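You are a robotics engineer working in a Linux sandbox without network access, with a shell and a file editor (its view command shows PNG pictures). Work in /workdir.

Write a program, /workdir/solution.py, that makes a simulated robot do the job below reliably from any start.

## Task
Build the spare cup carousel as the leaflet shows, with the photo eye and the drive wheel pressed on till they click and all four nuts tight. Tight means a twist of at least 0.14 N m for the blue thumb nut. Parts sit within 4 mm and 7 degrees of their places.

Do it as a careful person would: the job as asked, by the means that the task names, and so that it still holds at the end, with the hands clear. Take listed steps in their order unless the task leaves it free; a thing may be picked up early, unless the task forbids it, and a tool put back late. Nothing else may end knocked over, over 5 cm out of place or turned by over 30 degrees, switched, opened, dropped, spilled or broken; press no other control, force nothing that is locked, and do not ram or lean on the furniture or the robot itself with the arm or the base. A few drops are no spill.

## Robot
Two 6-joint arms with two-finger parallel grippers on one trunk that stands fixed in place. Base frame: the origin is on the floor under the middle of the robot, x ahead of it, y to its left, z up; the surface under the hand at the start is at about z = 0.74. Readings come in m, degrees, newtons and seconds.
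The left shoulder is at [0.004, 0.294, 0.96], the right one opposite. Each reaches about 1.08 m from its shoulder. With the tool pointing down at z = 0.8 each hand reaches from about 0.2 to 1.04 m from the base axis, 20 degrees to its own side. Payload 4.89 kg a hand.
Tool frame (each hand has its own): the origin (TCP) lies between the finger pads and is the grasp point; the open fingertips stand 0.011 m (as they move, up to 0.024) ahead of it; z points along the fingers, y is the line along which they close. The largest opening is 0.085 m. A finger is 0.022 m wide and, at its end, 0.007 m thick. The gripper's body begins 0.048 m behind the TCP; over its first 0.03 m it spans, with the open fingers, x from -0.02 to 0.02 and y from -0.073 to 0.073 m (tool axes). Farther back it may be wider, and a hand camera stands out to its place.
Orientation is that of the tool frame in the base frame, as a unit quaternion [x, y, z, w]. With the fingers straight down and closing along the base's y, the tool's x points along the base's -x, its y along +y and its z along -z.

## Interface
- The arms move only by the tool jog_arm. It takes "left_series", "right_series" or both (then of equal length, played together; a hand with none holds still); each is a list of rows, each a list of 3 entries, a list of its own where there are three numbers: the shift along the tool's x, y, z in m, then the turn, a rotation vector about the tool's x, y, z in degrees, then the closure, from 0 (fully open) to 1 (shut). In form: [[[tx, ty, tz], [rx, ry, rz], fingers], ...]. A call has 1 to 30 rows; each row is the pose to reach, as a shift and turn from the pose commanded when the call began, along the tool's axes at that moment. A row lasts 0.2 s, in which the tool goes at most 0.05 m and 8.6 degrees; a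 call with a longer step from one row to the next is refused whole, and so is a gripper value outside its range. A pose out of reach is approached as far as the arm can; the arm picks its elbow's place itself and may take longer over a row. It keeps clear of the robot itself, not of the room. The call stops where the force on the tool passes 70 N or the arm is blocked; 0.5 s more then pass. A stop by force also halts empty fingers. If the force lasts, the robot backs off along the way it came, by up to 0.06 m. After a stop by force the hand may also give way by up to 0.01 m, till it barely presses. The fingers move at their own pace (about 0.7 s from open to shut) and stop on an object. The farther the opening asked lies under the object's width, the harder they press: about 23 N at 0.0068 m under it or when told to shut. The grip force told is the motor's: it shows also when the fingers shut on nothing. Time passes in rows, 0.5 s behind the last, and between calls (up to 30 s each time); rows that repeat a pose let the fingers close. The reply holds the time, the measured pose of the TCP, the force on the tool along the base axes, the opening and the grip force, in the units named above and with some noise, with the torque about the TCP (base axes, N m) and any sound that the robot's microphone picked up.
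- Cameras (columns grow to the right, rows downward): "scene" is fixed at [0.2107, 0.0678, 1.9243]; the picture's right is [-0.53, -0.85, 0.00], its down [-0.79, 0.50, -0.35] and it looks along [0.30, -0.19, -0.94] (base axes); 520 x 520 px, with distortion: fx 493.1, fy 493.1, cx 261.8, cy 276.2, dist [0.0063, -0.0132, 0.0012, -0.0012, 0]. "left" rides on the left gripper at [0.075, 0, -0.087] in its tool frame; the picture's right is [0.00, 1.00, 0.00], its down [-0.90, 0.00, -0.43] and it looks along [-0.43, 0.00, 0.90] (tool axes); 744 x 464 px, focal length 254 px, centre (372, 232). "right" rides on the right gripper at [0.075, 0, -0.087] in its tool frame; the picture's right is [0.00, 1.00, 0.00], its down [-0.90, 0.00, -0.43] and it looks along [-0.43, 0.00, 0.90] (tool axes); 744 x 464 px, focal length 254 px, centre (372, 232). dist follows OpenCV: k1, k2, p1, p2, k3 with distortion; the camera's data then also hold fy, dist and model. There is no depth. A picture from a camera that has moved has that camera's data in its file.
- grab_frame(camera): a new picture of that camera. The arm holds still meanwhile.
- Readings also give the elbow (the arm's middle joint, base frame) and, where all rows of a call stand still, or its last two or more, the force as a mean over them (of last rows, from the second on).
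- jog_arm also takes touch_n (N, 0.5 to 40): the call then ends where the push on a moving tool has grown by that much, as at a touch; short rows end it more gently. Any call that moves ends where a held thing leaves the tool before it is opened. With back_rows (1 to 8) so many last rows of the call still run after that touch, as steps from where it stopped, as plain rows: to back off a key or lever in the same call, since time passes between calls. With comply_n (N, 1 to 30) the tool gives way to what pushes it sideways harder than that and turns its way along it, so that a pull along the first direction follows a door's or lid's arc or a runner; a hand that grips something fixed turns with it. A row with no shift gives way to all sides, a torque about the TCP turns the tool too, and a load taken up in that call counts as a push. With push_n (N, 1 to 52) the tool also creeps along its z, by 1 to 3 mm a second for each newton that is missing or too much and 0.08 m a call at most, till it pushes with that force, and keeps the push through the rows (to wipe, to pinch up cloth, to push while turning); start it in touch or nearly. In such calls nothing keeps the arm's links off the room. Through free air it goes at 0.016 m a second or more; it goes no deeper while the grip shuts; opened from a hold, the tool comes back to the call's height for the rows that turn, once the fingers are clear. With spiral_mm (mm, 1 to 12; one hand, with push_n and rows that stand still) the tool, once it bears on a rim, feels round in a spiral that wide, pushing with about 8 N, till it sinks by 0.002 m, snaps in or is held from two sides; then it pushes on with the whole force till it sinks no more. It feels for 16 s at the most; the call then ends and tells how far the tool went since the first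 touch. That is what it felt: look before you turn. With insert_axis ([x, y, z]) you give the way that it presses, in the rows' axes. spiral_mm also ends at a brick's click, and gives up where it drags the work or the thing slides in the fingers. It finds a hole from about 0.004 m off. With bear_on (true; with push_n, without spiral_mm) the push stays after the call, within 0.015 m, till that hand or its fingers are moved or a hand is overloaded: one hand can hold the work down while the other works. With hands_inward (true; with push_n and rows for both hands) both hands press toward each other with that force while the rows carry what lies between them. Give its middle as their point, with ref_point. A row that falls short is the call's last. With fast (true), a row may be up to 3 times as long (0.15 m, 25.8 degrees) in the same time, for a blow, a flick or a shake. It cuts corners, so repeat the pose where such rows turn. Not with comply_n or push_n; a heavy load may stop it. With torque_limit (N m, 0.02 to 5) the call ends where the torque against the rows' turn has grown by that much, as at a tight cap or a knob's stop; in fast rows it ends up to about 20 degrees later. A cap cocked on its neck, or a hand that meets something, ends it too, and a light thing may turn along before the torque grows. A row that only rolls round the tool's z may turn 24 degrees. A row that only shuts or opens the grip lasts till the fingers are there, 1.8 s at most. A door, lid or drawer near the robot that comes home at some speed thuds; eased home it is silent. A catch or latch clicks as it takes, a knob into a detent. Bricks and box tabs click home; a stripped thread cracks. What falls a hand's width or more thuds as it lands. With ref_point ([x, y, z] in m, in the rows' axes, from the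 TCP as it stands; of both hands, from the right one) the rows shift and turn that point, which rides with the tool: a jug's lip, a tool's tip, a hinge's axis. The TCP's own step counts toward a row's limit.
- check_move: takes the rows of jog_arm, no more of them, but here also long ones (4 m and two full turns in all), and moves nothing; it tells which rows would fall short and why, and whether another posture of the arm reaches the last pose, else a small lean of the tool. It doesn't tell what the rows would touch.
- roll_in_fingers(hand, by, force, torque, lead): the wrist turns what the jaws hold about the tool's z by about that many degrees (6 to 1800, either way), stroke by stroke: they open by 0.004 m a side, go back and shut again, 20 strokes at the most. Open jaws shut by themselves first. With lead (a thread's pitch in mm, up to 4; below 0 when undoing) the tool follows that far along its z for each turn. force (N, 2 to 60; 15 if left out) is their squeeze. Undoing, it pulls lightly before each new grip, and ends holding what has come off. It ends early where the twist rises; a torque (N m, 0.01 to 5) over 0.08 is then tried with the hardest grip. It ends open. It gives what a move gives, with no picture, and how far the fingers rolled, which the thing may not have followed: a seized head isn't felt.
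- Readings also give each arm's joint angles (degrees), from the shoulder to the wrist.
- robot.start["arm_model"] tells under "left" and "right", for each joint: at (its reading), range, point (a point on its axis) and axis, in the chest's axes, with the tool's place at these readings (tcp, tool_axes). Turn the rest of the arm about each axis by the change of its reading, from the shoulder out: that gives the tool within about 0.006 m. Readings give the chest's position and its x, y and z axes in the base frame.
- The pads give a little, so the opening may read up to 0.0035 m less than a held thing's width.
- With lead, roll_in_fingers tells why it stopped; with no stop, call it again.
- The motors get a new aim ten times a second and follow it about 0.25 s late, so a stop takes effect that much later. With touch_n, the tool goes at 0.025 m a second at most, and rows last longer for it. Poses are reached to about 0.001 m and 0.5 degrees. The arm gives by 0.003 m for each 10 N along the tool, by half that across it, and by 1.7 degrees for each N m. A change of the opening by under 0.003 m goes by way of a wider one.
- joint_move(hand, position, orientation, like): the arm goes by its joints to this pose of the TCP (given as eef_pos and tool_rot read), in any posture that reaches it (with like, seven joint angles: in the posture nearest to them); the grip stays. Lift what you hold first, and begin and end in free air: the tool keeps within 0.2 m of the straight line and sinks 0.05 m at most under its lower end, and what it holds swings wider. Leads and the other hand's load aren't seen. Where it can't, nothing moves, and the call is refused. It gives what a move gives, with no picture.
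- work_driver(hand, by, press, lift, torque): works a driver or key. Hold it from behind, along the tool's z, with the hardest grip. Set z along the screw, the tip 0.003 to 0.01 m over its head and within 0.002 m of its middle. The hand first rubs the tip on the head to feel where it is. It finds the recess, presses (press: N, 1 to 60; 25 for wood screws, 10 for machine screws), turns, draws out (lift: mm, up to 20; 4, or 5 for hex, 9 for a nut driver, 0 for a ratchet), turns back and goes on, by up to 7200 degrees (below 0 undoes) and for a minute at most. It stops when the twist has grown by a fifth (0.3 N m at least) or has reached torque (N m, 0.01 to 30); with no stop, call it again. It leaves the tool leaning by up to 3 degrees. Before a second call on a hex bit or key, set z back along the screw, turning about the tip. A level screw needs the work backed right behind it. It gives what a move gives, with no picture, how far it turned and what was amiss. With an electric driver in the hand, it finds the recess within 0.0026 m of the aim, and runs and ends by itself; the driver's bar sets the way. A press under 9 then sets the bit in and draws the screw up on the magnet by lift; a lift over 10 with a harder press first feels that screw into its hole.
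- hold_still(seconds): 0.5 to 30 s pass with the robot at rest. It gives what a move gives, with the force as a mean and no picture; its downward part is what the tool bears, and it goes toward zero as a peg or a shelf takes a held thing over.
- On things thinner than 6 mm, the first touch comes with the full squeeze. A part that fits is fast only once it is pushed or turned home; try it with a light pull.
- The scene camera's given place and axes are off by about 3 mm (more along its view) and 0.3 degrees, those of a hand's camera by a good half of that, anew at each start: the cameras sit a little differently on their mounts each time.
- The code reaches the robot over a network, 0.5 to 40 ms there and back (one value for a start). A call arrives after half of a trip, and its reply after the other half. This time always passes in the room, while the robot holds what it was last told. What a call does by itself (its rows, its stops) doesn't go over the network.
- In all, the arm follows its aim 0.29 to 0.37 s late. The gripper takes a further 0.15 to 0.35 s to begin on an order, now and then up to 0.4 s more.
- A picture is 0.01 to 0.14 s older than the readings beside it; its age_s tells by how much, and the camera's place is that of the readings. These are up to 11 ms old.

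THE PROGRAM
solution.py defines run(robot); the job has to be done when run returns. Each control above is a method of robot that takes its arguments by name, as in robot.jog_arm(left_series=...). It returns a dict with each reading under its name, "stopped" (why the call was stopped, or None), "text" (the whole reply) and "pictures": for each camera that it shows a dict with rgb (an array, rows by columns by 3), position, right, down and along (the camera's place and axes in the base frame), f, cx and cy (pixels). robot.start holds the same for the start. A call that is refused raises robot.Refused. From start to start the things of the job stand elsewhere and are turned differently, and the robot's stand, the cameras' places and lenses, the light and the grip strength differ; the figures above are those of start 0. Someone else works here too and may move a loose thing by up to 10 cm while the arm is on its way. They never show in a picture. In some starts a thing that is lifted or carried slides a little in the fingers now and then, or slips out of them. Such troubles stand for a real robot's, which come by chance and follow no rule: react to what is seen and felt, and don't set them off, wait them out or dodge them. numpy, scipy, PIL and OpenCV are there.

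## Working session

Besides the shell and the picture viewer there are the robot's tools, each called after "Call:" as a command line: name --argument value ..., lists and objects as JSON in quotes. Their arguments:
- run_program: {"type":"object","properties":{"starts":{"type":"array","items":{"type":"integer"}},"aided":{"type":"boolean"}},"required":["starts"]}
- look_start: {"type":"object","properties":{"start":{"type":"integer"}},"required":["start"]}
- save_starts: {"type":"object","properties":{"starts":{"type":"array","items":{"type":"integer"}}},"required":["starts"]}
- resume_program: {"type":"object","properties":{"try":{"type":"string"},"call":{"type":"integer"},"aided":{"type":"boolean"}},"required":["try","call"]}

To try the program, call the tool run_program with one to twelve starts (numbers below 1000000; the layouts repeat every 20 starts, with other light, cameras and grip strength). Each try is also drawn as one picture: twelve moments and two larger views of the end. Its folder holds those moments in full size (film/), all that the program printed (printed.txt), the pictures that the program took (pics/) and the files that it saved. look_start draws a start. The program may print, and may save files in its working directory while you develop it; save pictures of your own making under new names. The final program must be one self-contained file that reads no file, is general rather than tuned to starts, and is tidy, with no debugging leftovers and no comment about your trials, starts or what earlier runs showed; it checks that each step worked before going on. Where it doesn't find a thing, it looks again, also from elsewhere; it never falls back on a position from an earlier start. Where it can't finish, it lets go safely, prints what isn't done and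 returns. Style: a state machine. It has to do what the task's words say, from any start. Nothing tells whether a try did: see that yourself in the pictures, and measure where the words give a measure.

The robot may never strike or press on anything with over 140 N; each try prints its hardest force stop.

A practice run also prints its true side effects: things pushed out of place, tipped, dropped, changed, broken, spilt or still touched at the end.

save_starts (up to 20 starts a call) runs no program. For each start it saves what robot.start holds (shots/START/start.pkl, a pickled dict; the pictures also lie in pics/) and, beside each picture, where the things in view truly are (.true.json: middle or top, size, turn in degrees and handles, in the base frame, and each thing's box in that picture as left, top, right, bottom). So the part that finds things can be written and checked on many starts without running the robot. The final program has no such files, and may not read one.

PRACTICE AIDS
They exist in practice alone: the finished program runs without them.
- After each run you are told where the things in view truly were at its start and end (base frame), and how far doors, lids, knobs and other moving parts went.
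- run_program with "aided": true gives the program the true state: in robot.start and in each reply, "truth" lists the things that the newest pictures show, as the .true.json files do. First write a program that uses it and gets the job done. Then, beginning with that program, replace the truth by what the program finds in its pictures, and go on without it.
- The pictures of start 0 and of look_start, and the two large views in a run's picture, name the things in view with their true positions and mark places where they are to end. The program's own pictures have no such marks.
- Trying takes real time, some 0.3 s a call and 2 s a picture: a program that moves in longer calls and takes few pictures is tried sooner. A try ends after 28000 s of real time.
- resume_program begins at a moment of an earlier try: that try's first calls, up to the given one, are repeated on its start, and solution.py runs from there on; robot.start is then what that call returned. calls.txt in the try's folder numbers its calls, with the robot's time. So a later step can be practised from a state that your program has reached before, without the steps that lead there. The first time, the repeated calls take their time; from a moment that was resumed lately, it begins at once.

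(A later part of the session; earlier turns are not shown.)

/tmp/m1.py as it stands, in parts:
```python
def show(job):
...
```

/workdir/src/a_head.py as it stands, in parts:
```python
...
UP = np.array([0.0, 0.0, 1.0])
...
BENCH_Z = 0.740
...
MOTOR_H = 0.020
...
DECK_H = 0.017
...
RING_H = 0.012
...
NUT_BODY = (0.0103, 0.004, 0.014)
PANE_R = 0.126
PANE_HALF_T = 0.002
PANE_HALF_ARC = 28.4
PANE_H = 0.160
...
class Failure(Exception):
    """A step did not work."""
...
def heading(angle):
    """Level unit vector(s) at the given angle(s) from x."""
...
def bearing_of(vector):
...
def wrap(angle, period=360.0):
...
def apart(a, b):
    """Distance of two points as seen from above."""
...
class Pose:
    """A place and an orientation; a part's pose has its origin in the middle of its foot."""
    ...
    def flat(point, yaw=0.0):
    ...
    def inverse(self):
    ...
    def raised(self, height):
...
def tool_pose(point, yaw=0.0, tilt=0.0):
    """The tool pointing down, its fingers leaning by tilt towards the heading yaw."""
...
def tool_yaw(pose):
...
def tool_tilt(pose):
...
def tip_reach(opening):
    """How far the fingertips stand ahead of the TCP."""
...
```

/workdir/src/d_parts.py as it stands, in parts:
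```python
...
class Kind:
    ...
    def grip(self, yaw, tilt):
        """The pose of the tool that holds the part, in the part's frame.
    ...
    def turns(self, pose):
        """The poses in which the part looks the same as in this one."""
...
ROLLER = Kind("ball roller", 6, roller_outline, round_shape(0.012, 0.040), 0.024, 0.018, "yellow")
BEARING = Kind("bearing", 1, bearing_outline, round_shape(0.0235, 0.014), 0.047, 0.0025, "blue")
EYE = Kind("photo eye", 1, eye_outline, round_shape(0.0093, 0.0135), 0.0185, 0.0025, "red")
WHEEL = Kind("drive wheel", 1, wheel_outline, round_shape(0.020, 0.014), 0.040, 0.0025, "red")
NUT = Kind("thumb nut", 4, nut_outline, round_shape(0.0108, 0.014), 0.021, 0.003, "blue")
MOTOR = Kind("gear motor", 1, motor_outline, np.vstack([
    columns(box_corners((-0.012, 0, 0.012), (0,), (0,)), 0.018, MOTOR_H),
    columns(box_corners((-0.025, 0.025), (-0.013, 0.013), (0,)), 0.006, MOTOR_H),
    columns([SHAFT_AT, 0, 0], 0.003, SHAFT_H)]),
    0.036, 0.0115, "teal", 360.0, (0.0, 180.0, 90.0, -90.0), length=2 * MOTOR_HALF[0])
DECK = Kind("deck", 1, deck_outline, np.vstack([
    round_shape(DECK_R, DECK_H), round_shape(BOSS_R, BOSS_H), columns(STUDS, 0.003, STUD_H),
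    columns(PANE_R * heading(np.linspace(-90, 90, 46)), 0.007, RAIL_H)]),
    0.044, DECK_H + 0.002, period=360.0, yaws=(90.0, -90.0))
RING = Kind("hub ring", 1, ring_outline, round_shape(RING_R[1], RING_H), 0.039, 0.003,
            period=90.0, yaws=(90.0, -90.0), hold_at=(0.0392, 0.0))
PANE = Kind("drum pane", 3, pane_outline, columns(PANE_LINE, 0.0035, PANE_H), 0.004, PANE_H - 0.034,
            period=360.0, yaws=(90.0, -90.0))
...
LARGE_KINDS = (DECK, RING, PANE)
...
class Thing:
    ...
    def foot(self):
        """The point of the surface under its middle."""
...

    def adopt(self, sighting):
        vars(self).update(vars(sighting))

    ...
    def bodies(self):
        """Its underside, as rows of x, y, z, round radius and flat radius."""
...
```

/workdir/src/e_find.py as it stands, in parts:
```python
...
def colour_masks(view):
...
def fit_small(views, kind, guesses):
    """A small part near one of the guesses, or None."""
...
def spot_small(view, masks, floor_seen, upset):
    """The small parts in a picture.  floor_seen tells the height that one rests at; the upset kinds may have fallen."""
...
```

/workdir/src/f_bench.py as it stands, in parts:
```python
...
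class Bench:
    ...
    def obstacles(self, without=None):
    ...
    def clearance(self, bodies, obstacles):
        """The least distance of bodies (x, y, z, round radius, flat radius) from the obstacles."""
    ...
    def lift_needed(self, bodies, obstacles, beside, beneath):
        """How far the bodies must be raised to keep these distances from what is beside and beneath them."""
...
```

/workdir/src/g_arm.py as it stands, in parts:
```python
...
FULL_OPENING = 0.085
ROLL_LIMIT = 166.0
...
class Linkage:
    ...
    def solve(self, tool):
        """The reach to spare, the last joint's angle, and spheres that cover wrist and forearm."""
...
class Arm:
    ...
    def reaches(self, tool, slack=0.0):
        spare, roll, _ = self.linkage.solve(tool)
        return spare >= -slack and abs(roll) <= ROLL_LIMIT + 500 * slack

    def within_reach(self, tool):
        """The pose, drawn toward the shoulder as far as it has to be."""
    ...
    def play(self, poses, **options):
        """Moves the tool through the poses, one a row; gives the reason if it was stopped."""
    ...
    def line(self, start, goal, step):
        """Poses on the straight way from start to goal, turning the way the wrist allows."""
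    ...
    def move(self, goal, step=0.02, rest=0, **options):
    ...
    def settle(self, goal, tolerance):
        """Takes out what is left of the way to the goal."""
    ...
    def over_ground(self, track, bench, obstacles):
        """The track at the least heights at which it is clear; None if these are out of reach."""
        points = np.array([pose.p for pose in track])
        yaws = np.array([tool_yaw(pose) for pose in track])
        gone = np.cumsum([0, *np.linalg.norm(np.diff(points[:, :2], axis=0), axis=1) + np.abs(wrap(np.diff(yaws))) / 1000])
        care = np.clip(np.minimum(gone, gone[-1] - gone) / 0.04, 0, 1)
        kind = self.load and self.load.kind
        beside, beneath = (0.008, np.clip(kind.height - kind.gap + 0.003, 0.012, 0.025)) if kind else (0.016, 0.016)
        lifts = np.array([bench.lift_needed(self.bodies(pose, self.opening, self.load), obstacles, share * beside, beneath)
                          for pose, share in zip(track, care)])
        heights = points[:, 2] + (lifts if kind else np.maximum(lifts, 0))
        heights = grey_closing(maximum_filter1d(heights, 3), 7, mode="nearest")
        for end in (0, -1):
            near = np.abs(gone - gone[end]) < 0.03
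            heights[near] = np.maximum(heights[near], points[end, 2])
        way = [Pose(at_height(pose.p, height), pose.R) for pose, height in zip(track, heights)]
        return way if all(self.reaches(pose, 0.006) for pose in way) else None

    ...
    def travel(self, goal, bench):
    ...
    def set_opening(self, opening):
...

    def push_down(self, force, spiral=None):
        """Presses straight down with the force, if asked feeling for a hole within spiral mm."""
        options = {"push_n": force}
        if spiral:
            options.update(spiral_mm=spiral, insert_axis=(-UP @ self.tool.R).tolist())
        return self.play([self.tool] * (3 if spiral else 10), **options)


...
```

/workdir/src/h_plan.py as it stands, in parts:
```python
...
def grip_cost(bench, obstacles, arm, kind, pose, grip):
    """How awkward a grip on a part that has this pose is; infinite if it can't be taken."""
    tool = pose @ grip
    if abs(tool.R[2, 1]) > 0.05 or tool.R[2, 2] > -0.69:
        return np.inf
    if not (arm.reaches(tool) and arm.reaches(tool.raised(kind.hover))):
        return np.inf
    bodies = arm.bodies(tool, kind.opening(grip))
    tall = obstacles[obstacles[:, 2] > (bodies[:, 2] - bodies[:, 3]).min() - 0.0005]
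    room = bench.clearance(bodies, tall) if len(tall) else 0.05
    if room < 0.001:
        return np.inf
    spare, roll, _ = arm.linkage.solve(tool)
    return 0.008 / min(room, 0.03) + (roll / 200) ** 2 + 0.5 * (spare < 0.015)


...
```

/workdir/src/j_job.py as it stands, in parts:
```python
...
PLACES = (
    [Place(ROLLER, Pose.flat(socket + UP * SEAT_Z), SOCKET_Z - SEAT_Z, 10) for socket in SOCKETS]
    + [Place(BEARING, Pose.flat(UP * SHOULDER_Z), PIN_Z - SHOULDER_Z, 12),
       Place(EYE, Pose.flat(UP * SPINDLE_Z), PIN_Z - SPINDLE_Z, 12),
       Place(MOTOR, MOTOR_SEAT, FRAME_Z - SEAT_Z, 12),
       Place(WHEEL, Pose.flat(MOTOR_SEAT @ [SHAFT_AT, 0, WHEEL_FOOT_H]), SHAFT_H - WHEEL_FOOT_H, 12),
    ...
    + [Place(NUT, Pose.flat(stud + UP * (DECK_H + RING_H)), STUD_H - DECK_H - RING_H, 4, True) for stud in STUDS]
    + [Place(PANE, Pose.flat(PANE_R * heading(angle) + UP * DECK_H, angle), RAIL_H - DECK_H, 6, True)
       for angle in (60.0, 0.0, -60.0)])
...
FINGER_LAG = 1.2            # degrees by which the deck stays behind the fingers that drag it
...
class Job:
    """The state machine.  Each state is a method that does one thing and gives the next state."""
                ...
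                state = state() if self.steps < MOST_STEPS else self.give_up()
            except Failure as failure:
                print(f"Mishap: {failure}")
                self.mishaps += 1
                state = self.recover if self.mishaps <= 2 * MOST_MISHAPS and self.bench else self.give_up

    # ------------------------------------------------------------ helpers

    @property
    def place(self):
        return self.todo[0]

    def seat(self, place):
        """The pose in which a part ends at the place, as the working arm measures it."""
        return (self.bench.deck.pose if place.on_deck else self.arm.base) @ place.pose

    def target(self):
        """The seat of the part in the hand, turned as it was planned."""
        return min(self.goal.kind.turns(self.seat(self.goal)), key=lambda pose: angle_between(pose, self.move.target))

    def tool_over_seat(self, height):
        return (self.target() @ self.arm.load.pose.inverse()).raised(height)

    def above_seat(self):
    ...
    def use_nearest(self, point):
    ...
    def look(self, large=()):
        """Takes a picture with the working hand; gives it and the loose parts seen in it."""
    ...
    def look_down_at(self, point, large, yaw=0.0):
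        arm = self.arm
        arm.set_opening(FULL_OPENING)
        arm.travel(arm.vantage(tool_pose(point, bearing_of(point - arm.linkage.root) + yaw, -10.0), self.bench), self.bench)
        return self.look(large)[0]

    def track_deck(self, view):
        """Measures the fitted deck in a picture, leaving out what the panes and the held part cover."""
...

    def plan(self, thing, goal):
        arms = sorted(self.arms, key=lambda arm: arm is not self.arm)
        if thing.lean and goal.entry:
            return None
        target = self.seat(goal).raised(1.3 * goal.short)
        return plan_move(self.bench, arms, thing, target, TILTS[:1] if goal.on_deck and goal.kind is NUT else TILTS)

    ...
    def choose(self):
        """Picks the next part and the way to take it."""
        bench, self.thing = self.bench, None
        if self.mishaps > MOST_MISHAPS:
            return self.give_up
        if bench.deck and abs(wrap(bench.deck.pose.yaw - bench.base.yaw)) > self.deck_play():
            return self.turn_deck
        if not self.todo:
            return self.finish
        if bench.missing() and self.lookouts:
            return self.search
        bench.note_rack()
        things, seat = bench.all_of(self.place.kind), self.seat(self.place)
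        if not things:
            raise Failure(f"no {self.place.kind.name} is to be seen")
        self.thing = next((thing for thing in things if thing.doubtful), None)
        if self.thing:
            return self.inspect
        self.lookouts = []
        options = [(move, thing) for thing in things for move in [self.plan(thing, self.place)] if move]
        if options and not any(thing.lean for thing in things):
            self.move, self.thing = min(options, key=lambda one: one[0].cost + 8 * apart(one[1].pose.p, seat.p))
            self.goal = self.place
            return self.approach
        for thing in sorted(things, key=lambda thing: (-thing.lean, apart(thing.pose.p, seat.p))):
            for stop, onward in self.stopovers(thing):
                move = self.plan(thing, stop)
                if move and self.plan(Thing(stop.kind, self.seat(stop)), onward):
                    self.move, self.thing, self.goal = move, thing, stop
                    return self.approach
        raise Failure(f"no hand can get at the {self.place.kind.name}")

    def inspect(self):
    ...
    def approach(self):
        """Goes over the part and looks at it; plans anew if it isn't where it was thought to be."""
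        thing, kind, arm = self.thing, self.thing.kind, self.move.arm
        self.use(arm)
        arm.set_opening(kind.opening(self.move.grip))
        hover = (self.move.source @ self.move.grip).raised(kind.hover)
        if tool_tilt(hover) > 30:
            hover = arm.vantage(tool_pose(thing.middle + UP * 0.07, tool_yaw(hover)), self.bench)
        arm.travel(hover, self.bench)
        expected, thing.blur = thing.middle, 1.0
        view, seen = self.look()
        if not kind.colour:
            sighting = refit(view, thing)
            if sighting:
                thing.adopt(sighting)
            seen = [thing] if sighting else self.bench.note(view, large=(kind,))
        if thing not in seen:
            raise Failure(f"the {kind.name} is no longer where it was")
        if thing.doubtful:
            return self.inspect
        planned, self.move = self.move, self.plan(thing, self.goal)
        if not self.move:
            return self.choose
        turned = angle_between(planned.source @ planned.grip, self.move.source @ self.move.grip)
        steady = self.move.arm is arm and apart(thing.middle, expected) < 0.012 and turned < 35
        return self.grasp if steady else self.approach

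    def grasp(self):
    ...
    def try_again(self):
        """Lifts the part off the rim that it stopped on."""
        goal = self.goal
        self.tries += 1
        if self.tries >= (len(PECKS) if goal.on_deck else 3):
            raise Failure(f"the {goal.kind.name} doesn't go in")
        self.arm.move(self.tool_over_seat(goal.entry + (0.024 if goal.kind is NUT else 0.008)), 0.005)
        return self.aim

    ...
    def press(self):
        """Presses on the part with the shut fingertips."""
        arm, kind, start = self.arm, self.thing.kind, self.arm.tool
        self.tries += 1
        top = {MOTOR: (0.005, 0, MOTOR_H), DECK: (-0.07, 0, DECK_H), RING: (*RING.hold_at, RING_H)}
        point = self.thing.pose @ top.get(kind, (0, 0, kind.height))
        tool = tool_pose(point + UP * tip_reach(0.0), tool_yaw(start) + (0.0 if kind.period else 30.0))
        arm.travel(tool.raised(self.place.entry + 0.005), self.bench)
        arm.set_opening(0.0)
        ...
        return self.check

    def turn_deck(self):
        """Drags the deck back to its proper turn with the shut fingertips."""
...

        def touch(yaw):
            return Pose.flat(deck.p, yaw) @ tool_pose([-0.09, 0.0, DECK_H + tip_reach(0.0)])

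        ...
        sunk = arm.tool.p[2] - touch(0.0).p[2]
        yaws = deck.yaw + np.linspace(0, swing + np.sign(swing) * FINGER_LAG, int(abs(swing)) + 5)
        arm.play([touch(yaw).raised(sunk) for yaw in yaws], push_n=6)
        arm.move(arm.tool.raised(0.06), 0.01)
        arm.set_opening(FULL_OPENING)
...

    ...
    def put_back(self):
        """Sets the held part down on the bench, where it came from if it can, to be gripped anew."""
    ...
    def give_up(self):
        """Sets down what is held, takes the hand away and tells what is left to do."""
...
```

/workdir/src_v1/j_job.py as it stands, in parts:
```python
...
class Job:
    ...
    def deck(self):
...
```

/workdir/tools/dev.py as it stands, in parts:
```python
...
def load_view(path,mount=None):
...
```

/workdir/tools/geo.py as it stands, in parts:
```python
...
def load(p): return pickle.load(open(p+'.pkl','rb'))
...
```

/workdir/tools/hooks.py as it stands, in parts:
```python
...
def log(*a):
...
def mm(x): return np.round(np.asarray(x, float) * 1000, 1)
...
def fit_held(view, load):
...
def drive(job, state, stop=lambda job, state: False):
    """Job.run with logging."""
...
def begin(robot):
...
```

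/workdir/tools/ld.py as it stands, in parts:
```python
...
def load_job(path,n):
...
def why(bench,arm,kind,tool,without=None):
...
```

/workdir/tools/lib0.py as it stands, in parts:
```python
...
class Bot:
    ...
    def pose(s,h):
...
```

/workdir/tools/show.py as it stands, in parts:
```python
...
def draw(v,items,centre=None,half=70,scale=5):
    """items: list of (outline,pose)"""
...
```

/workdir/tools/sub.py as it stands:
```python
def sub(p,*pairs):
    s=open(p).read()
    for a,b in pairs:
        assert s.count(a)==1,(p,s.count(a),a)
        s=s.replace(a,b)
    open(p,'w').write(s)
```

```bash
cd /workdir && ls runs/018_start42/state_*recover.bin | head -3; ls runs/018_start59/state_0[34]*.bin; cat > /tmp/a19.py <<'EOF'
exec(open('/workdir/tools/ld.py').read())
import re
s=sorted(glob.glob('runs/018_start42/state_*_recover.bin'))[1]; n=int(s.split('_')[-2])
r,j=load_job(s,2); a=j.arm; B=j.bench
m=[int(x) for x in re.findall(r'#(\d+) PIC',open('runs/018_start42/log.txt').read()) if int(x)<=n][-1]
v=load_view(f'runs/018_start42/v{m:03d}'); j.link.reply.update({'right_eef_pos':v.tool.p,'right_tool_rot':Rotation.from_matrix(v.tool.R).as_quat(),'right_grip_width':0.005})
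Job.put_back(j); g=j.tool_over_seat(0.008); print('target',mm(j.move.target.p),round(j.move.target.yaw),mm(g.p),tool_yaw(g),tool_tilt(g),mm(a.linkage.solve(g)[0]))
tr=[a.tool]+a.line(a.tool,g,0.015); ob=B.obstacles()
print([(int(mm(B.lift_needed(a.bodies(p,0.005,a.load),ob,0.008,0.025))),int(mm(a.linkage.solve(p)[0]))) for p in tr])
print('--- 59')
r,j=load_job(sorted(glob.glob('runs/018_start59/state_*_choose.bin'))[3],19); B=j.bench
t=[t for t in B.loose if t.lean][0]; print(mm(t.middle),t.doubtful)
for a in j.arms:
  for sl in (45,-45,90,-90):
    g=ROLLER.grip(0,sl)
    for P in ROLLER.turns(t.pose):
        tool=P@g
        if abs(tool.R[2,1])<0.05 and tool.R[2,2]<-0.69: print(a.name,sl,round(tool_yaw(tool)),round(tool_tilt(tool)),why(B,a,ROLLER,tool,t))
EOF
python3 /tmp/a19.py
```

```text
runs/018_start42/state_247_recover.bin
runs/018_start42/state_463_recover.bin
runs/018_start59/state_031_recover.bin
runs/018_start59/state_032_choose.bin
runs/018_start59/state_035_choose.bin
runs/018_start59/state_042_choose.bin
target [ 758.5 -111.   740. ] 1 [ 756.4 -110.3  903.4] 91.00697634669604 21.12776675070477 174.2
[(163, 3), (25, 9), (29, 20), (33, 31), (37, 41), (41, 52), (45, 63), (49, 73), (53, 83), (57, 93), (61, 103), (66, 113), (70, 122), (74, 132), (59, 141), (18, 150), (12, 158), (17, 174)]
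--- 59
[735.7   2.8 752. ] False
right 45 -52 -45 spare 75/73 roll -53 room -11 body9/52
right -45 128 45 spare 75/73 roll 127 room -11 body35/52
right 90 -52 0 spare 121/117 roll -74 room -5 body9/52
right -90 128 0 spare 121/117 roll 106 room -5 body27/52
left 45 -52 -45 spare -71/-74 roll -18 room -11 body9/52
left -45 128 45 spare -71/-74 roll 162 room -11 body35/52
left 90 -52 0 spare 124/120 roll -30 room -5 body9/52
left -90 128 0 spare 124/120 roll 150 room -5 body27/52
```

```bash
cd /workdir && cat > /tmp/ed.py <<'EOF'
exec(open('/workdir/tools/sub.py').read())
sub('src/g_arm.py',('obstacles, share * beside, beneath)','obstacles, margin, beneath)'),('for pose, share in zip(track, care)','for pose, margin in zip(track, np.interp(care, [0, 1], [-0.003, beside]))'),
('''    def push_down(self''','''    def stroke(self, tips, force, bench):
        """Sets the shut fingertips on something and draws them along, pressing; tips are their poses."""
        tools = [pose.raised(tip_reach(0.0)) for pose in tips]
        self.set_opening(0.0)
        self.travel(tools[0].raised(0.01), bench)
        self.move(tools[0].raised(-0.004), 0.002, touch_n=3)
        self.push_down(force)
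        self.play([tool.raised(self.tool.p[2] - tools[0].p[2]) for tool in tools], push_n=force)
        self.move(self.tool.raised(0.006), 0.001)
        self.move(self.within_reach(self.tool.raised(0.055)), 0.01)

    def push_down(self'''))
sub('src/h_plan.py',('''    if not (arm.reaches(tool) and arm.reaches(tool.raised(kind.hover))):''','''    if not (arm.reaches(tool) and arm.reaches(tool.raised(kind.hover), -0.012 * (kind is PANE))):'''))
sub('src/g_arm.py',('abs(roll) <= ROLL_LIMIT + 500 * slack','abs(roll) <= ROLL_LIMIT + 500 * max(slack, 0)'))
s=open('src/j_job.py').read()
a=s.index('''        def touch(yaw):'''); b=s.index('''        arm.set_opening(FULL_OPENING)
        self.bench.turn_deck(''')
s=s[:a-1]+'''        yaws = deck.yaw + np.linspace(0, swing + np.sign(swing) * FINGER_LAG, int(abs(swing)) + 5)
        arm.stroke([Pose.flat(deck.p, yaw) @ tool_pose([-0.09, 0.0, DECK_H]) for yaw in yaws], 6, self.bench)
'''+s[b:]
open('src/j_job.py','w').write(s)
sub('src/j_job.py',('''        options = [(move, thing) for thing in things for move in [self.plan(thing, self.place)] if move]
        if options and not any(thing.lean for thing in things):
''','''        things = [thing for thing in things if thing.lean] or sorted(things, key=lambda one: apart(one.pose.p, seat.p))
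        options = [(move, thing) for thing in things for move in [self.plan(thing, self.place)] if move]
        if options:
'''),('for thing in sorted(things, key=lambda thing: (-thing.lean, apart(thing.pose.p, seat.p))):','for thing in things:'),
('''        raise Failure(f"no hand can get at the {self.place.kind.name}")
''','''        if self.place.kind in LARGE_KINDS:
            raise Failure(f"no hand can get at the {self.place.kind.name}")
        self.thing = things[0]
        return self.draw_out

    def draw_out(self):
        """Draws a small part that the fingers have no room for into the open."""
        thing, bench = self.thing, self.bench
        arm, obstacles = self.use_nearest(thing.middle), bench.obstacles(without=thing)
        obstacles = obstacles[obstacles[:, 2] > thing.foot[2] + 0.003]
        steps = np.linspace(0, 0.024, 17)[:, None]

        def room(way):
            return sum(bench.clearance(np.array([[*(thing.foot + step * way), 0, 0]]), obstacles) for step in steps[::8])

        way = max(heading(np.arange(0.0, 360.0, 20.0)), key=room)
        outward = bearing_of(thing.middle - arm.linkage.root)
        top = thing.foot + UP * MOTOR_H if thing.kind is MOTOR else 2 * thing.middle - thing.foot
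        arm.stroke([tool_pose(top + step * way, outward + wrap(bearing_of(way) - outward, 180.0)) for step in steps], 4, bench)
        self.mishaps += 1
        return self.recover
'''),
('''        bench, self.thing = self.bench, None
''','''        bench, self.thing, self.tries = self.bench, None, 0
'''),
('''        steady = self.move.arm is arm and apart(thing.middle, expected) < 0.012 and turned < 35
        return self.grasp if steady else self.approach
''','''        self.tries += 1
        steady = self.move.arm is arm and apart(thing.middle, expected) < 0.012 and (turned < 35 or self.tries > 1)
        return self.grasp if steady else self.approach
'''),
('''        planned, self.move = self.move, self.plan(thing, self.goal)
''','''        planned, self.move = self.move, self.plan(thing, self.goal, self.tries > 0)
'''),
('''    def plan(self, thing, goal):
        arms = sorted(self.arms, key=lambda arm: arm is not self.arm)
''','''    def plan(self, thing, goal, same_arm=False):
        arms = sorted(self.arms, key=lambda arm: arm is not self.arm)[:1 if same_arm else None]
'''))
EOF
python3 /tmp/ed.py; grep -n "lean" src/j_job.py | head -20; sed -n 1,22p tools/mock.py | cut -c1-220
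```

```text
145:        if thing.lean and goal.entry:
156:        for lean in {0: (0.0,), 90: (0.0, 90.0), 180: (90.0,)}[thing.lean]:
158:                onward = Place(kind, local @ Pose(spot)) if lean else self.place
159:                pairs += [(Place(kind, local @ kind.resting(spot, yaw, lean)), onward)
160:                          for yaw in np.arange(0.0, 360.0 if lean else kind.period or 1.0, 90.0)]
249:        things = [thing for thing in things if thing.lean] or sorted(things, key=lambda one: apart(one.pose.p, seat.p))
328:        over = goal.raised(kind.height - kind.gap + 0.005 if thing.lean == 0 else kind.hover)
514:        poses = [source] if source.p[2] < BENCH_Z + 0.002 or source.lean > 45 else []
exec(open('/workdir/tools/show.py').read())
K={'roller':ROLLER,'bearing':BEARING,'eye':EYE,'wheel':WHEEL,'nut':NUT,'motor':MOTOR,'deck':DECK,'ring':RING,'pane':PANE}
class Fake:
    class Refused(Exception): pass
    def __init__(s,n):
        s.start=pickle.load(open(f'/workdir/shots/{n}/start.pkl','rb')); s.r=dict(s.start); s.rows=0; s.calls=0; s.job=None; s.worst=(1,'')
    def jog_arm(s,**k):
        h='left' if 'left_series' in k else 'right'; rows=k[h+'_series']; s.rows+=len(rows); s.calls+=1
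        T=Pose(np.array(s.r[h+'_eef_pos']),Rotation.from_quat(s.r[h+'_tool_rot']).as_matrix()); prev=Pose(np.zeros(3))
        assert 1<=len(rows)<=30
        for t,r,c in rows:
            P=Pose(np.array(t),Rotation.from_rotvec(r,degrees=True).as_matrix())
            assert np.linalg.norm(P.p-prev.p)<0.05 and angle_between(P,prev)<8.6,(P.p-prev.p,angle_between(P,prev)); prev=P
            assert 0<=c<=1
        T=T@P; s.r[h+'_eef_pos']=T.p; s.r[h+'_tool_rot']=Rotation.from_matrix(T.R).as_quat()
        s.r[h+'_grip_width']=0.085*(1-c) if c<1 else s.job.thing.kind.span(s.job.move.grip)
        s.r[h+'_ft_force']=[0,0,-3]
        return {**s.r,'stopped':None,'text':'heard: snap'}
    def roll_in_fingers(s,**k): s.r[k['hand']+'_grip_width']=0.032; return {**s.r,'stopped':'twist','text':'','fingers rolled':2160}
class MJ(Job):
    def look(s,large=()): return None,list(s.bench.loose)
    def aim(s): return s.lower
```

```bash
cd /workdir && cat > /tmp/ed.py <<'EOF'
exec(open('/workdir/tools/sub.py').read())
sub('src/j_job.py',('self.plan(thing, self.goal, self.tries > 0)','self.plan(thing, self.goal)'),(', same_arm=False',''),('[:1 if same_arm else None]',''),
('''        top = thing.foot + UP * MOTOR_H if thing.kind is MOTOR else 2 * thing.middle - thing.foot
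        arm.stroke([tool_pose(top + step * way, outward + wrap(bearing_of(way) - outward, 180.0)) for step in steps], 4, bench)
''','''        yaw = outward + wrap(bearing_of(way) - outward, 180.0)
        arm.stroke([tool_pose(thing.top + step * way, yaw) for step in steps], 4, bench)
'''),('''        top = {MOTOR: (0.005, 0, MOTOR_H), DECK: (-0.07, 0, DECK_H), RING: (*RING.hold_at, RING_H)}
        point = self.thing.pose @ top.get(kind, (0, 0, kind.height))
        tool = tool_pose(point + UP''','''        tool = tool_pose(self.thing.top + UP'''))
sub('src/d_parts.py',('''    def adopt(self''','''    @property
    def top(self):
        """Where the fingertips can press on it."""
        spots = {MOTOR: (0.005, 0, MOTOR_H), DECK: (-0.07, 0, DECK_H), RING: (*RING.hold_at, RING_H)}
        return self.pose @ spots[self.kind] if self.kind in spots else 2 * self.middle - self.foot

    def adopt(self'''))
sub('src/a_head.py',('PANE_R = 0.126\n','PANE_R = 0.126\nSLOT_R = 0.1266\n'))
sub('src/j_job.py',('Pose.flat(PANE_R * heading(angle)','Pose.flat(SLOT_R * heading(angle)'))
EOF
python3 /tmp/ed.py; cat > /tmp/e3.py <<'EOF'
def run(robot):
    job,state=begin(robot); rng=np.random.default_rng(1)
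    job.todo=[p for p in PLACES if p.kind is not NUT]; NUT.count=0
    done=set(); A=robot.start['left_eef_pos'][2]; log('START',A)
    def once(tag):
        r=tag not in done; done.add(tag); return r
    _check,_lower,_plan=Job.check,Job.lower,Job.plan
    def check(self): return self.press if once(('press',self.thing.kind)) and self.thing.kind is not BEARING else _check(self)
    def lower(self):
        if self.goal.kind in (WHEEL,RING) and once(('back',self.goal.kind)): raise Failure('injected')
        return _lower(self)
    def plan(self,thing,goal):
        if thing.kind is EYE and EYE not in self.bench.upset: return None
        return _plan(self,thing,goal)
    Job.check,Job.lower,Job.plan=check,lower,plan
    drive(job,state,lambda j,s:s=='aim' and j.goal.kind is PANE)
    if not job.arm.load or job.goal.kind is not PANE: return
    arm=job.arm
    def tool(h,dx=0.0,yaw=0.0,slant=0.0):
        R=Rotation.from_euler('xz',[slant,yaw],degrees=True).as_matrix()
        return (job.target()@Pose(np.array([dx,0,0]),R)@arm.load.pose.inverse()).raised(h)
    try:
      for trial in range(36):
        if _time.time()-_T0>1900: break
        mode='ABC'[trial%3]; t0=job.link.reply['time_s']
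        view,_=job.look(); pose,share=fit_held(view,arm.load); job.track_deck(view)
        if share>0.35: arm.load.pose=pose
        true=arm.load.pose
        if mode=='A': e=(rng.uniform(-1.8,1.8)/1000,rng.uniform(-1,1)/1000,rng.uniform(-1,1))
        arm.load.pose=true@Pose.flat([e[0],e[1],0],e[2])
        slant=3.0*(mode=='B'); E=job.goal.entry; extra=0.0032*(mode=='B')
        arm.settle(tool(E+0.003+extra,slant=slant),0.0008)
        arm.move(tool(0.002+extra-0.005*(mode!='B'),slant=slant),0.003,touch_n=4); hs=[job.above_seat()]
        if mode=='C':
            if job.above_seat()>0.009: arm.push_down(6,4); hs.append(job.above_seat())
        else:
          for k in range(5):
            if job.above_seat()<0.009+extra: break
            h=job.above_seat(); amp=min(0.002+0.001*k,0.004)
            arm.play([tool(h,amp*np.sin(2*np.pi*i/10),(0,0.8,-0.8,1.6,-1.6)[k]*min(i/2,1)*(mode=='A'),slant) for i in range(1,13)],push_n=4); hs.append(job.above_seat())
        if job.above_seat()<0.009+extra:
            h=job.above_seat(); arm.play([tool(h,slant=s) for s in np.linspace(slant,0,5)]+[tool(h)]*6,push_n=6); hs.append(job.above_seat())
        log('TRIAL',mode,mm(e[:2]),round(e[2],1),mm(hs),'IN' if job.above_seat()<0.005 else 'OUT',round(job.link.reply['time_s']-t0))
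        arm.load.pose=true
        arm.move(arm.tool.raised(E+0.008-job.above_seat()),0.004); arm.move(tool(E+0.008),0.005)
      job.mishaps=0
      s=job.put_back
      while s.__name__!='choose': s=s()
      s=job.choose
      while s.__name__!='aim': s=s()
      job.give_up()
    except Exception: log(traceback.format_exc()); print('CRASH')
EOF
tools/dbuild.sh /tmp/e3.py
```

```text
2247 solution.py
```

Call:
run_program --starts '[1,57]'

```text
start 1: the program ran to its end; ended at 1156 s after 550 calls; force stops 0; side effects: none; picture: runs/019_start1/film.png
truly, at the start (base frame, m): yellow ball roller middle [0.579, -0.263, 0.76], turned -159.0 degrees; yellow ball roller middle [0.429, -0.486, 0.76], turned 120.0 degrees; yellow ball roller middle [0.694, -0.476, 0.76], turned -139.0 degrees; yellow ball roller middle [0.498, -0.445, 0.76], turned 94.0 degrees; yellow ball roller middle [0.874, -0.364, 0.76], turned 20.0 degrees; yellow ball roller middle [0.437, -0.174, 0.76], turned -159.0 degrees; ball bearing middle [0.531, -0.124, 0.747], turned 149.0 degrees; green gear motor middle [0.475, -0.38, 0.757], turned -75.0 degrees; carousel deck middle [0.644, 0.474, 0.758], turned 72.0 degrees; hub ring middle [0.679, -0.162, 0.746], turned 11.0 degrees; curved drum pane middle [0.695, -0.282, 0.825], turned 0.0 degrees; curved drum pane middle [0.695, -0.318, 0.825], turned 0.0 degrees; curved drum pane middle [0.695, -0.354, 0.825], turned 0.0 degrees; red photo eye middle [0.77, 0.019, 0.747], turned 150.0 degrees; orange drive wheel middle [0.434, -0.034, 0.747], turned -117.0 degrees; blue thumb nut middle [0.554, -0.186, 0.747], turned 162.0 degrees
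truly, at the end (base frame, m): yellow ball roller middle [0.653, 0.174, 0.772], turned -69.0 degrees; yellow ball roller middle [0.48, 0.074, 0.772], turned -179.0 degrees; yellow ball roller middle [0.538, -0.025, 0.772], turned -94.0 degrees; yellow ball roller middle [0.537, 0.174, 0.772], turned -145.0 degrees; yellow ball roller middle [0.652, -0.025, 0.772], turned 56.0 degrees; green gear motor middle [0.595, 0.008, 0.769], turned -89.0 degrees; carousel deck middle [0.595, 0.075, 0.796], turned -89.0 degrees; hub ring middle [0.595, 0.075, 0.801], turned 92.0 degrees; curved drum pane middle [0.653, 0.181, 0.875], turned 151.0 degrees; curved drum pane middle [0.695, -0.318, 0.825], turned 0.0 degrees; curved drum pane middle [0.695, -0.354, 0.825], turned 0.0 degrees; red photo eye middle [0.595, 0.074, 0.801], turned 179.0 degrees; blue thumb nut middle [0.554, -0.186, 0.747], turned 162.0 degrees; blue thumb nut middle [0.507, -0.225, 0.747], turned 113.0 degrees; blue thumb nut middle [0.444, 0.168, 0.747], turned 94.0 degrees; blue thumb nut middle [0.776, 0.166, 0.747], turned -125.0 degrees
Mishap: the ball roller is no longer where it was
Mishap: injected
Mishap: injected
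Not done: drum pane, drum pane, drum pane

start 57: the program ran to its end; ended at 458 s after 226 calls; force stops 0; side effects: none; picture: runs/019_start57/film.png
truly, at the start (base frame, m): yellow ball roller middle [0.429, -0.326, 0.76], turned -91.0 degrees; yellow ball roller middle [0.589, -0.556, 0.76], turned 180.0 degrees; yellow ball roller middle [0.427, -0.461, 0.76], turned 12.0 degrees; yellow ball roller middle [0.363, -0.132, 0.76], turned -148.0 degrees; yellow ball roller middle [0.43, -0.536, 0.76], turned -173.0 degrees; yellow ball roller middle [0.521, -0.424, 0.76], turned 122.0 degrees; ball bearing middle [0.697, -0.132, 0.747], turned -134.0 degrees; green gear motor middle [0.409, -0.223, 0.757], turned -91.0 degrees; carousel deck middle [0.598, 0.307, 0.758], turned -99.0 degrees; hub ring middle [0.561, -0.266, 0.746], turned -179.0 degrees; curved drum pane middle [0.645, -0.382, 0.825], turned 0.0 degrees; curved drum pane middle [0.645, -0.418, 0.825], turned 0.0 degrees; curved drum pane middle [0.645, -0.454, 0.825], turned 0.0 degrees; red photo eye middle [0.489, -0.353, 0.747], turned 4.0 degrees; orange drive wheel middle [0.421, -0.146, 0.747], turned -63.0 degrees; blue thumb nut middle [0.728, -0.519, 0.747], turned 84.0 degrees
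truly, at the end (base frame, m): yellow ball roller middle [0.602, 0.074, 0.772], turned -61.0 degrees; yellow ball roller middle [0.603, -0.126, 0.772], turned -135.0 degrees; yellow ball roller middle [0.488, 0.073, 0.772], turned 87.0 degrees; yellow ball roller middle [0.66, -0.026, 0.772], turned -148.0 degrees; yellow ball roller middle [0.487, -0.126, 0.772], turned -128.0 degrees; yellow ball roller middle [0.431, -0.026, 0.772], turned -163.0 degrees; ball bearing middle [0.545, -0.026, 0.785], turned -73.0 degrees; green gear motor middle [0.409, -0.223, 0.757], turned -91.0 degrees; carousel deck middle [0.598, 0.307, 0.758], turned -99.0 degrees; hub ring middle [0.561, -0.266, 0.746], turned -179.0 degrees; curved drum pane middle [0.645, -0.382, 0.825], turned 0.0 degrees; curved drum pane middle [0.645, -0.418, 0.825], turned 0.0 degrees; curved drum pane middle [0.645, -0.454, 0.825], turned 0.0 degrees; red photo eye middle [0.484, -0.367, 0.747], turned 4.0 degrees; orange drive wheel middle [0.421, -0.146, 0.747], turned -63.0 degrees; blue thumb nut middle [0.728, -0.519, 0.747], turned 84.0 degrees
Mishap: it doesn't show how the photo eye lies
Mishap: it doesn't show how the photo eye lies
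Mishap: it doesn't show how the photo eye lies
Mishap: it doesn't show how the photo eye lies
Mishap: it doesn't show how the photo eye lies
Mishap: it doesn't show how the photo eye lies
Not done: photo eye, gear motor, drive wheel, deck, hub ring, drum pane, drum pane, drum pane
```

```bash
cd /workdir; grep TRIAL runs/019_start1/log.txt | sed 's/TRIAL //; s/  */ /g' | paste - - - | cut -c1-230; tools/sum.sh runs/019_start1 | sed -n 9,18p | cut -c1-260; grep -n -A14 -m1 -- "-- draw_out" runs/019_start57/log.txt | cut -c1-170; grep -h "^missing" runs/019_start57/log.txt | tail -2; grep -A8 -m1 -- "-- inspect" runs/019_start57/log.txt | grep PIC
```

```text
A [0. 0.9] -0.7 [0.7 0.5] IN 8	B [0. 0.9] -0.7 [5.7 0.4] IN 7	C [0. 0.9] -0.7 [19.3 4.3 3.9] IN 24
A [ 1.6 -0.4] -0.2 [18.8 18.2 18.4 18.1 18. 17.9] OUT 20	B [ 1.6 -0.4] -0.2 [20.6 20.4 15.4 15.1 15.1 14.9] OUT 20	C [ 1.6 -0.4] -0.2 [17.9 15.8] OUT 21
A [ 1.2 -0.2] 0.1 [18.3 18. 18.2 17.8 18.2 17.8] OUT 18	B [ 1.2 -0.2] 0.1 [24.1 23.8 17.5 18.2 17.9 17.7] OUT 19	C [ 1.2 -0.2] 0.1 [22.1 3.6 3.5] IN 15
A [-1.7 0.5] 0.1 [3.8 3.4] IN 8	B [-1.7 0.5] 0.1 [18.1 18.3 18.3 18. 17.8 17.9] OUT 19	C [-1.7 0.5] 0.1 [3.1 3. ] IN 8
A [-0.6 0.6] -0.4 [21.7 21.5 21.7 21.6 21.1 21.7] OUT 18	B [-0.6 0.6] -0.4 [6.2 3.1] IN 7	C [-0.6 0.6] -0.4 [21.3 5. 4.7] IN 21
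A [-0.2 -0.7] -0.2 [3.8 3.6] IN 7	B [-0.2 -0.7] -0.2 [19.3 18.7 18.7 18.4 18.3 18.5] OUT 19	C [-0.2 -0.7] -0.2 [3.1 2.7] IN 8
A [-1.1 -0.5] 0.5 [18.9 18.7 18.3 18.6 10. 0.4 0.4] IN 22	B [-1.1 -0.5] 0.5 [6. 2.6] IN 7	C [-1.1 -0.5] 0.5 [3.6 3.4] IN 7
A [-0.8 -0. ] 1.0 [4.1 4. ] IN 7	B [-0.8 -0. ] 1.0 [25. 11.1 4.2] IN 10	C [-0.8 -0. ] 1.0 [19.9 3.4 3.5] IN 25
A [1.7 0.4] 0.1 [21. 21. 20.9 5.6 3.1] IN 15	B [1.7 0.4] 0.1 [25.1 24.5 10.8 3.8] IN 12	C [1.7 0.4] 0.1 [23.3 18.4] OUT 21
bear10 r0 (531,-124) h[0.3 -1 0]0.71 t[0.1 0.4 14.7] s[0.1 0.1 0] 0.0 0.77 <search>
eye11 r0 (780,4) h[1 -1.3 0]0.71 (snap) t[0 -0.7 0.3] <press> s[-0.1 -0.5 0] 0.0 0.96
moto12 r0 (476,-379) h[-0.2 0.5 0]0.45 t[0 -0.5 0.3] <press> s[0 -0.6 0] 0.1 0.77
whee13 r0 (434,-34) h[1.1 -1.4 0]0.96 <put_back>
whee13 r0 (434,-34) h[0.8 -1 0]0.94 t[0.1 -0.1 8] (snap) <press> s[0 0.4 0] 0.0 0.97
deck14 l0 (641,472) ddeck NONE h[0.9 -0.1 -1.4][0.1 0.2 -0.2]0.77 t[-0.5 0.2 0.5] <press> s[0 0 0] -0.0 0.76
ring15 l0 (679,-164) h[1.1 0.5 -1.1][0 0.1 -0.3]0.99 <put_back>
ring15 l0 (679,-162) h[0 0.8 0.2][0 -0.1 -0.2]0.97 t[-1 -0.2 8.6] <press> s[-0.2 0 0] 1.0 0.92
pane16 r0 (695,-291) h[2.9 -0.3 -0.5][0 0.4 -0.3]0.9 d-0.4 0.85 h[0.3 -0.2 0][0.1 0 -0.1]0.92 d0.0 0.85 h[-0.1 -0.2 -0.5][0 -0.1 -0.1]0.77 d0.2 0.86 h[-6.1 0.3 2.3][-0.7 -5.4 2]0.59 d3.4 0.85 h[-5.5 0.5 -2.2][0.4 0.3 -1.6]0.9 d3.2 0.85 h[-1.6 -0.2 0.7][0.1 -0.
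pane16 l0 (538,316) <give_up>
255:-- draw_out photo eye 11
256-  #135 270s jog_ r n2  p[544.1 -26.  833.8] F[-0.4 -0.4 -0.1] T[-0.02  0.    0.05] w0.0 g19 
257-  #136 274s jog_ r n16  p[ 490.3 -352.1  787.9] F[-0.6 -0.5 -0.4] T[-0.01 -0.03  0.  ] w0.0 g19 
258-  #137 276s jog_ r n8 {'touch_n': 3} p[ 490.3 -351.8  777.4] F[ 0.4 -0.8 -0.2] T[-0.03  0.   -0.01] w0.0 g19 stopped in row 8 (right hand): TOUCH
259-  #138 279s jog_ r n10 {'push_n': 4} p[ 490.4 -351.8  777.2] F[-1.  -0.5  5.2] T[-0.01  0.03 -0.04] w0.0 g16 
260-  #139 283s jog_ r n17 {'push_n': 4} p[ 478.1 -373.5  777.4] F[0.6 0.4 3.4] T[ 0.02 -0.02 -0.02] w0.0 g16 
261-  #140 285s jog_ r n7  p[ 478.4 -372.8  781.9] F[ 0.1 -0.5  0.6] T[-0.06 -0.04 -0.03] w0.0 g18 
262-  #141 287s jog_ r n6  p[ 477.8 -373.2  838.1] F[ 0.6 -0.2 -0.5] T[ 0.02 -0.04  0.02] w0.0 g19 
263--- recover photo eye 11
264-  #142 289s jog_ r n5  p[ 477.6 -373.3  876.6] F[ 0.8  0.5 -0.7] T[0.02 0.01 0.  ] w0.0 g19 
265--- choose photo eye 11 wall 3616
266--- search photo eye 11
267-  #143 291s jog_ r n2  p[ 477.5 -373.2  876.6] F[-0.6 -0.3 -0.5] T[-0.01 -0.01 -0.01] w85.4 g0 
268-  #144 294s jog_ r n12  p[ 478.  -373.6  930.6] F[-0.8  0.5 -0.5] T[-0.02  0.    0.01] w85.4 g0 
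269-  #145 PIC right
missing [] [('photo eye', array([ 477.8, -361. ,  749.2]), 90.0)]
missing [] [('photo eye', array([ 478.8, -359.1,  749.2]), 90.0)]
  #148 PIC right
  #150 PIC right
  #152 PIC right
```

```bash
cd /workdir && cat > /tmp/a20.py <<'EOF'
exec(open('/workdir/tools/show.py').read())
V=[load_view(f'runs/019_start57/v{n}') for n in (145,148,150,152)]
P=Pose(np.array([0.484,-0.367,0.74]))
t=fit_small(V[1:],EYE,[P]); print(t and (mm(t.pose.p),t.share))
for v in V:
    m=colour_masks(v); T=[t for t in spot_small(v,m,lambda *a:BENCH_Z,{EYE}) if t.kind is EYE]; print([(mm(t.middle),t.lean,round(t.share,2)) for t in T], (lambda t:t and round(t.share,2))(fit_small([v],EYE,[P])))
cv2.imwrite('view/a.png',np.hstack([cv2.resize(draw(v,[(eye_outline,P)],centre=P.p+UP*.007,half=45,scale=3),(270,270)) for v in V]))
EOF
python3 /tmp/a20.py
```

```text
(array([ 484.4, -365.8,  740. ]), 0.6875)
[(array([ 485.6, -365.3,  746.7]), 180.0, 0.7)] 0.68
[(array([ 484.5, -365.5,  746.8]), 0.0, 0.86)] 0.86
[(array([ 484.1, -366.1,  746.8]), 0.0, 0.71), (array([ 432.5, -149.7,  749.2]), 90.0, 0.56)] 0.71
[] None
```

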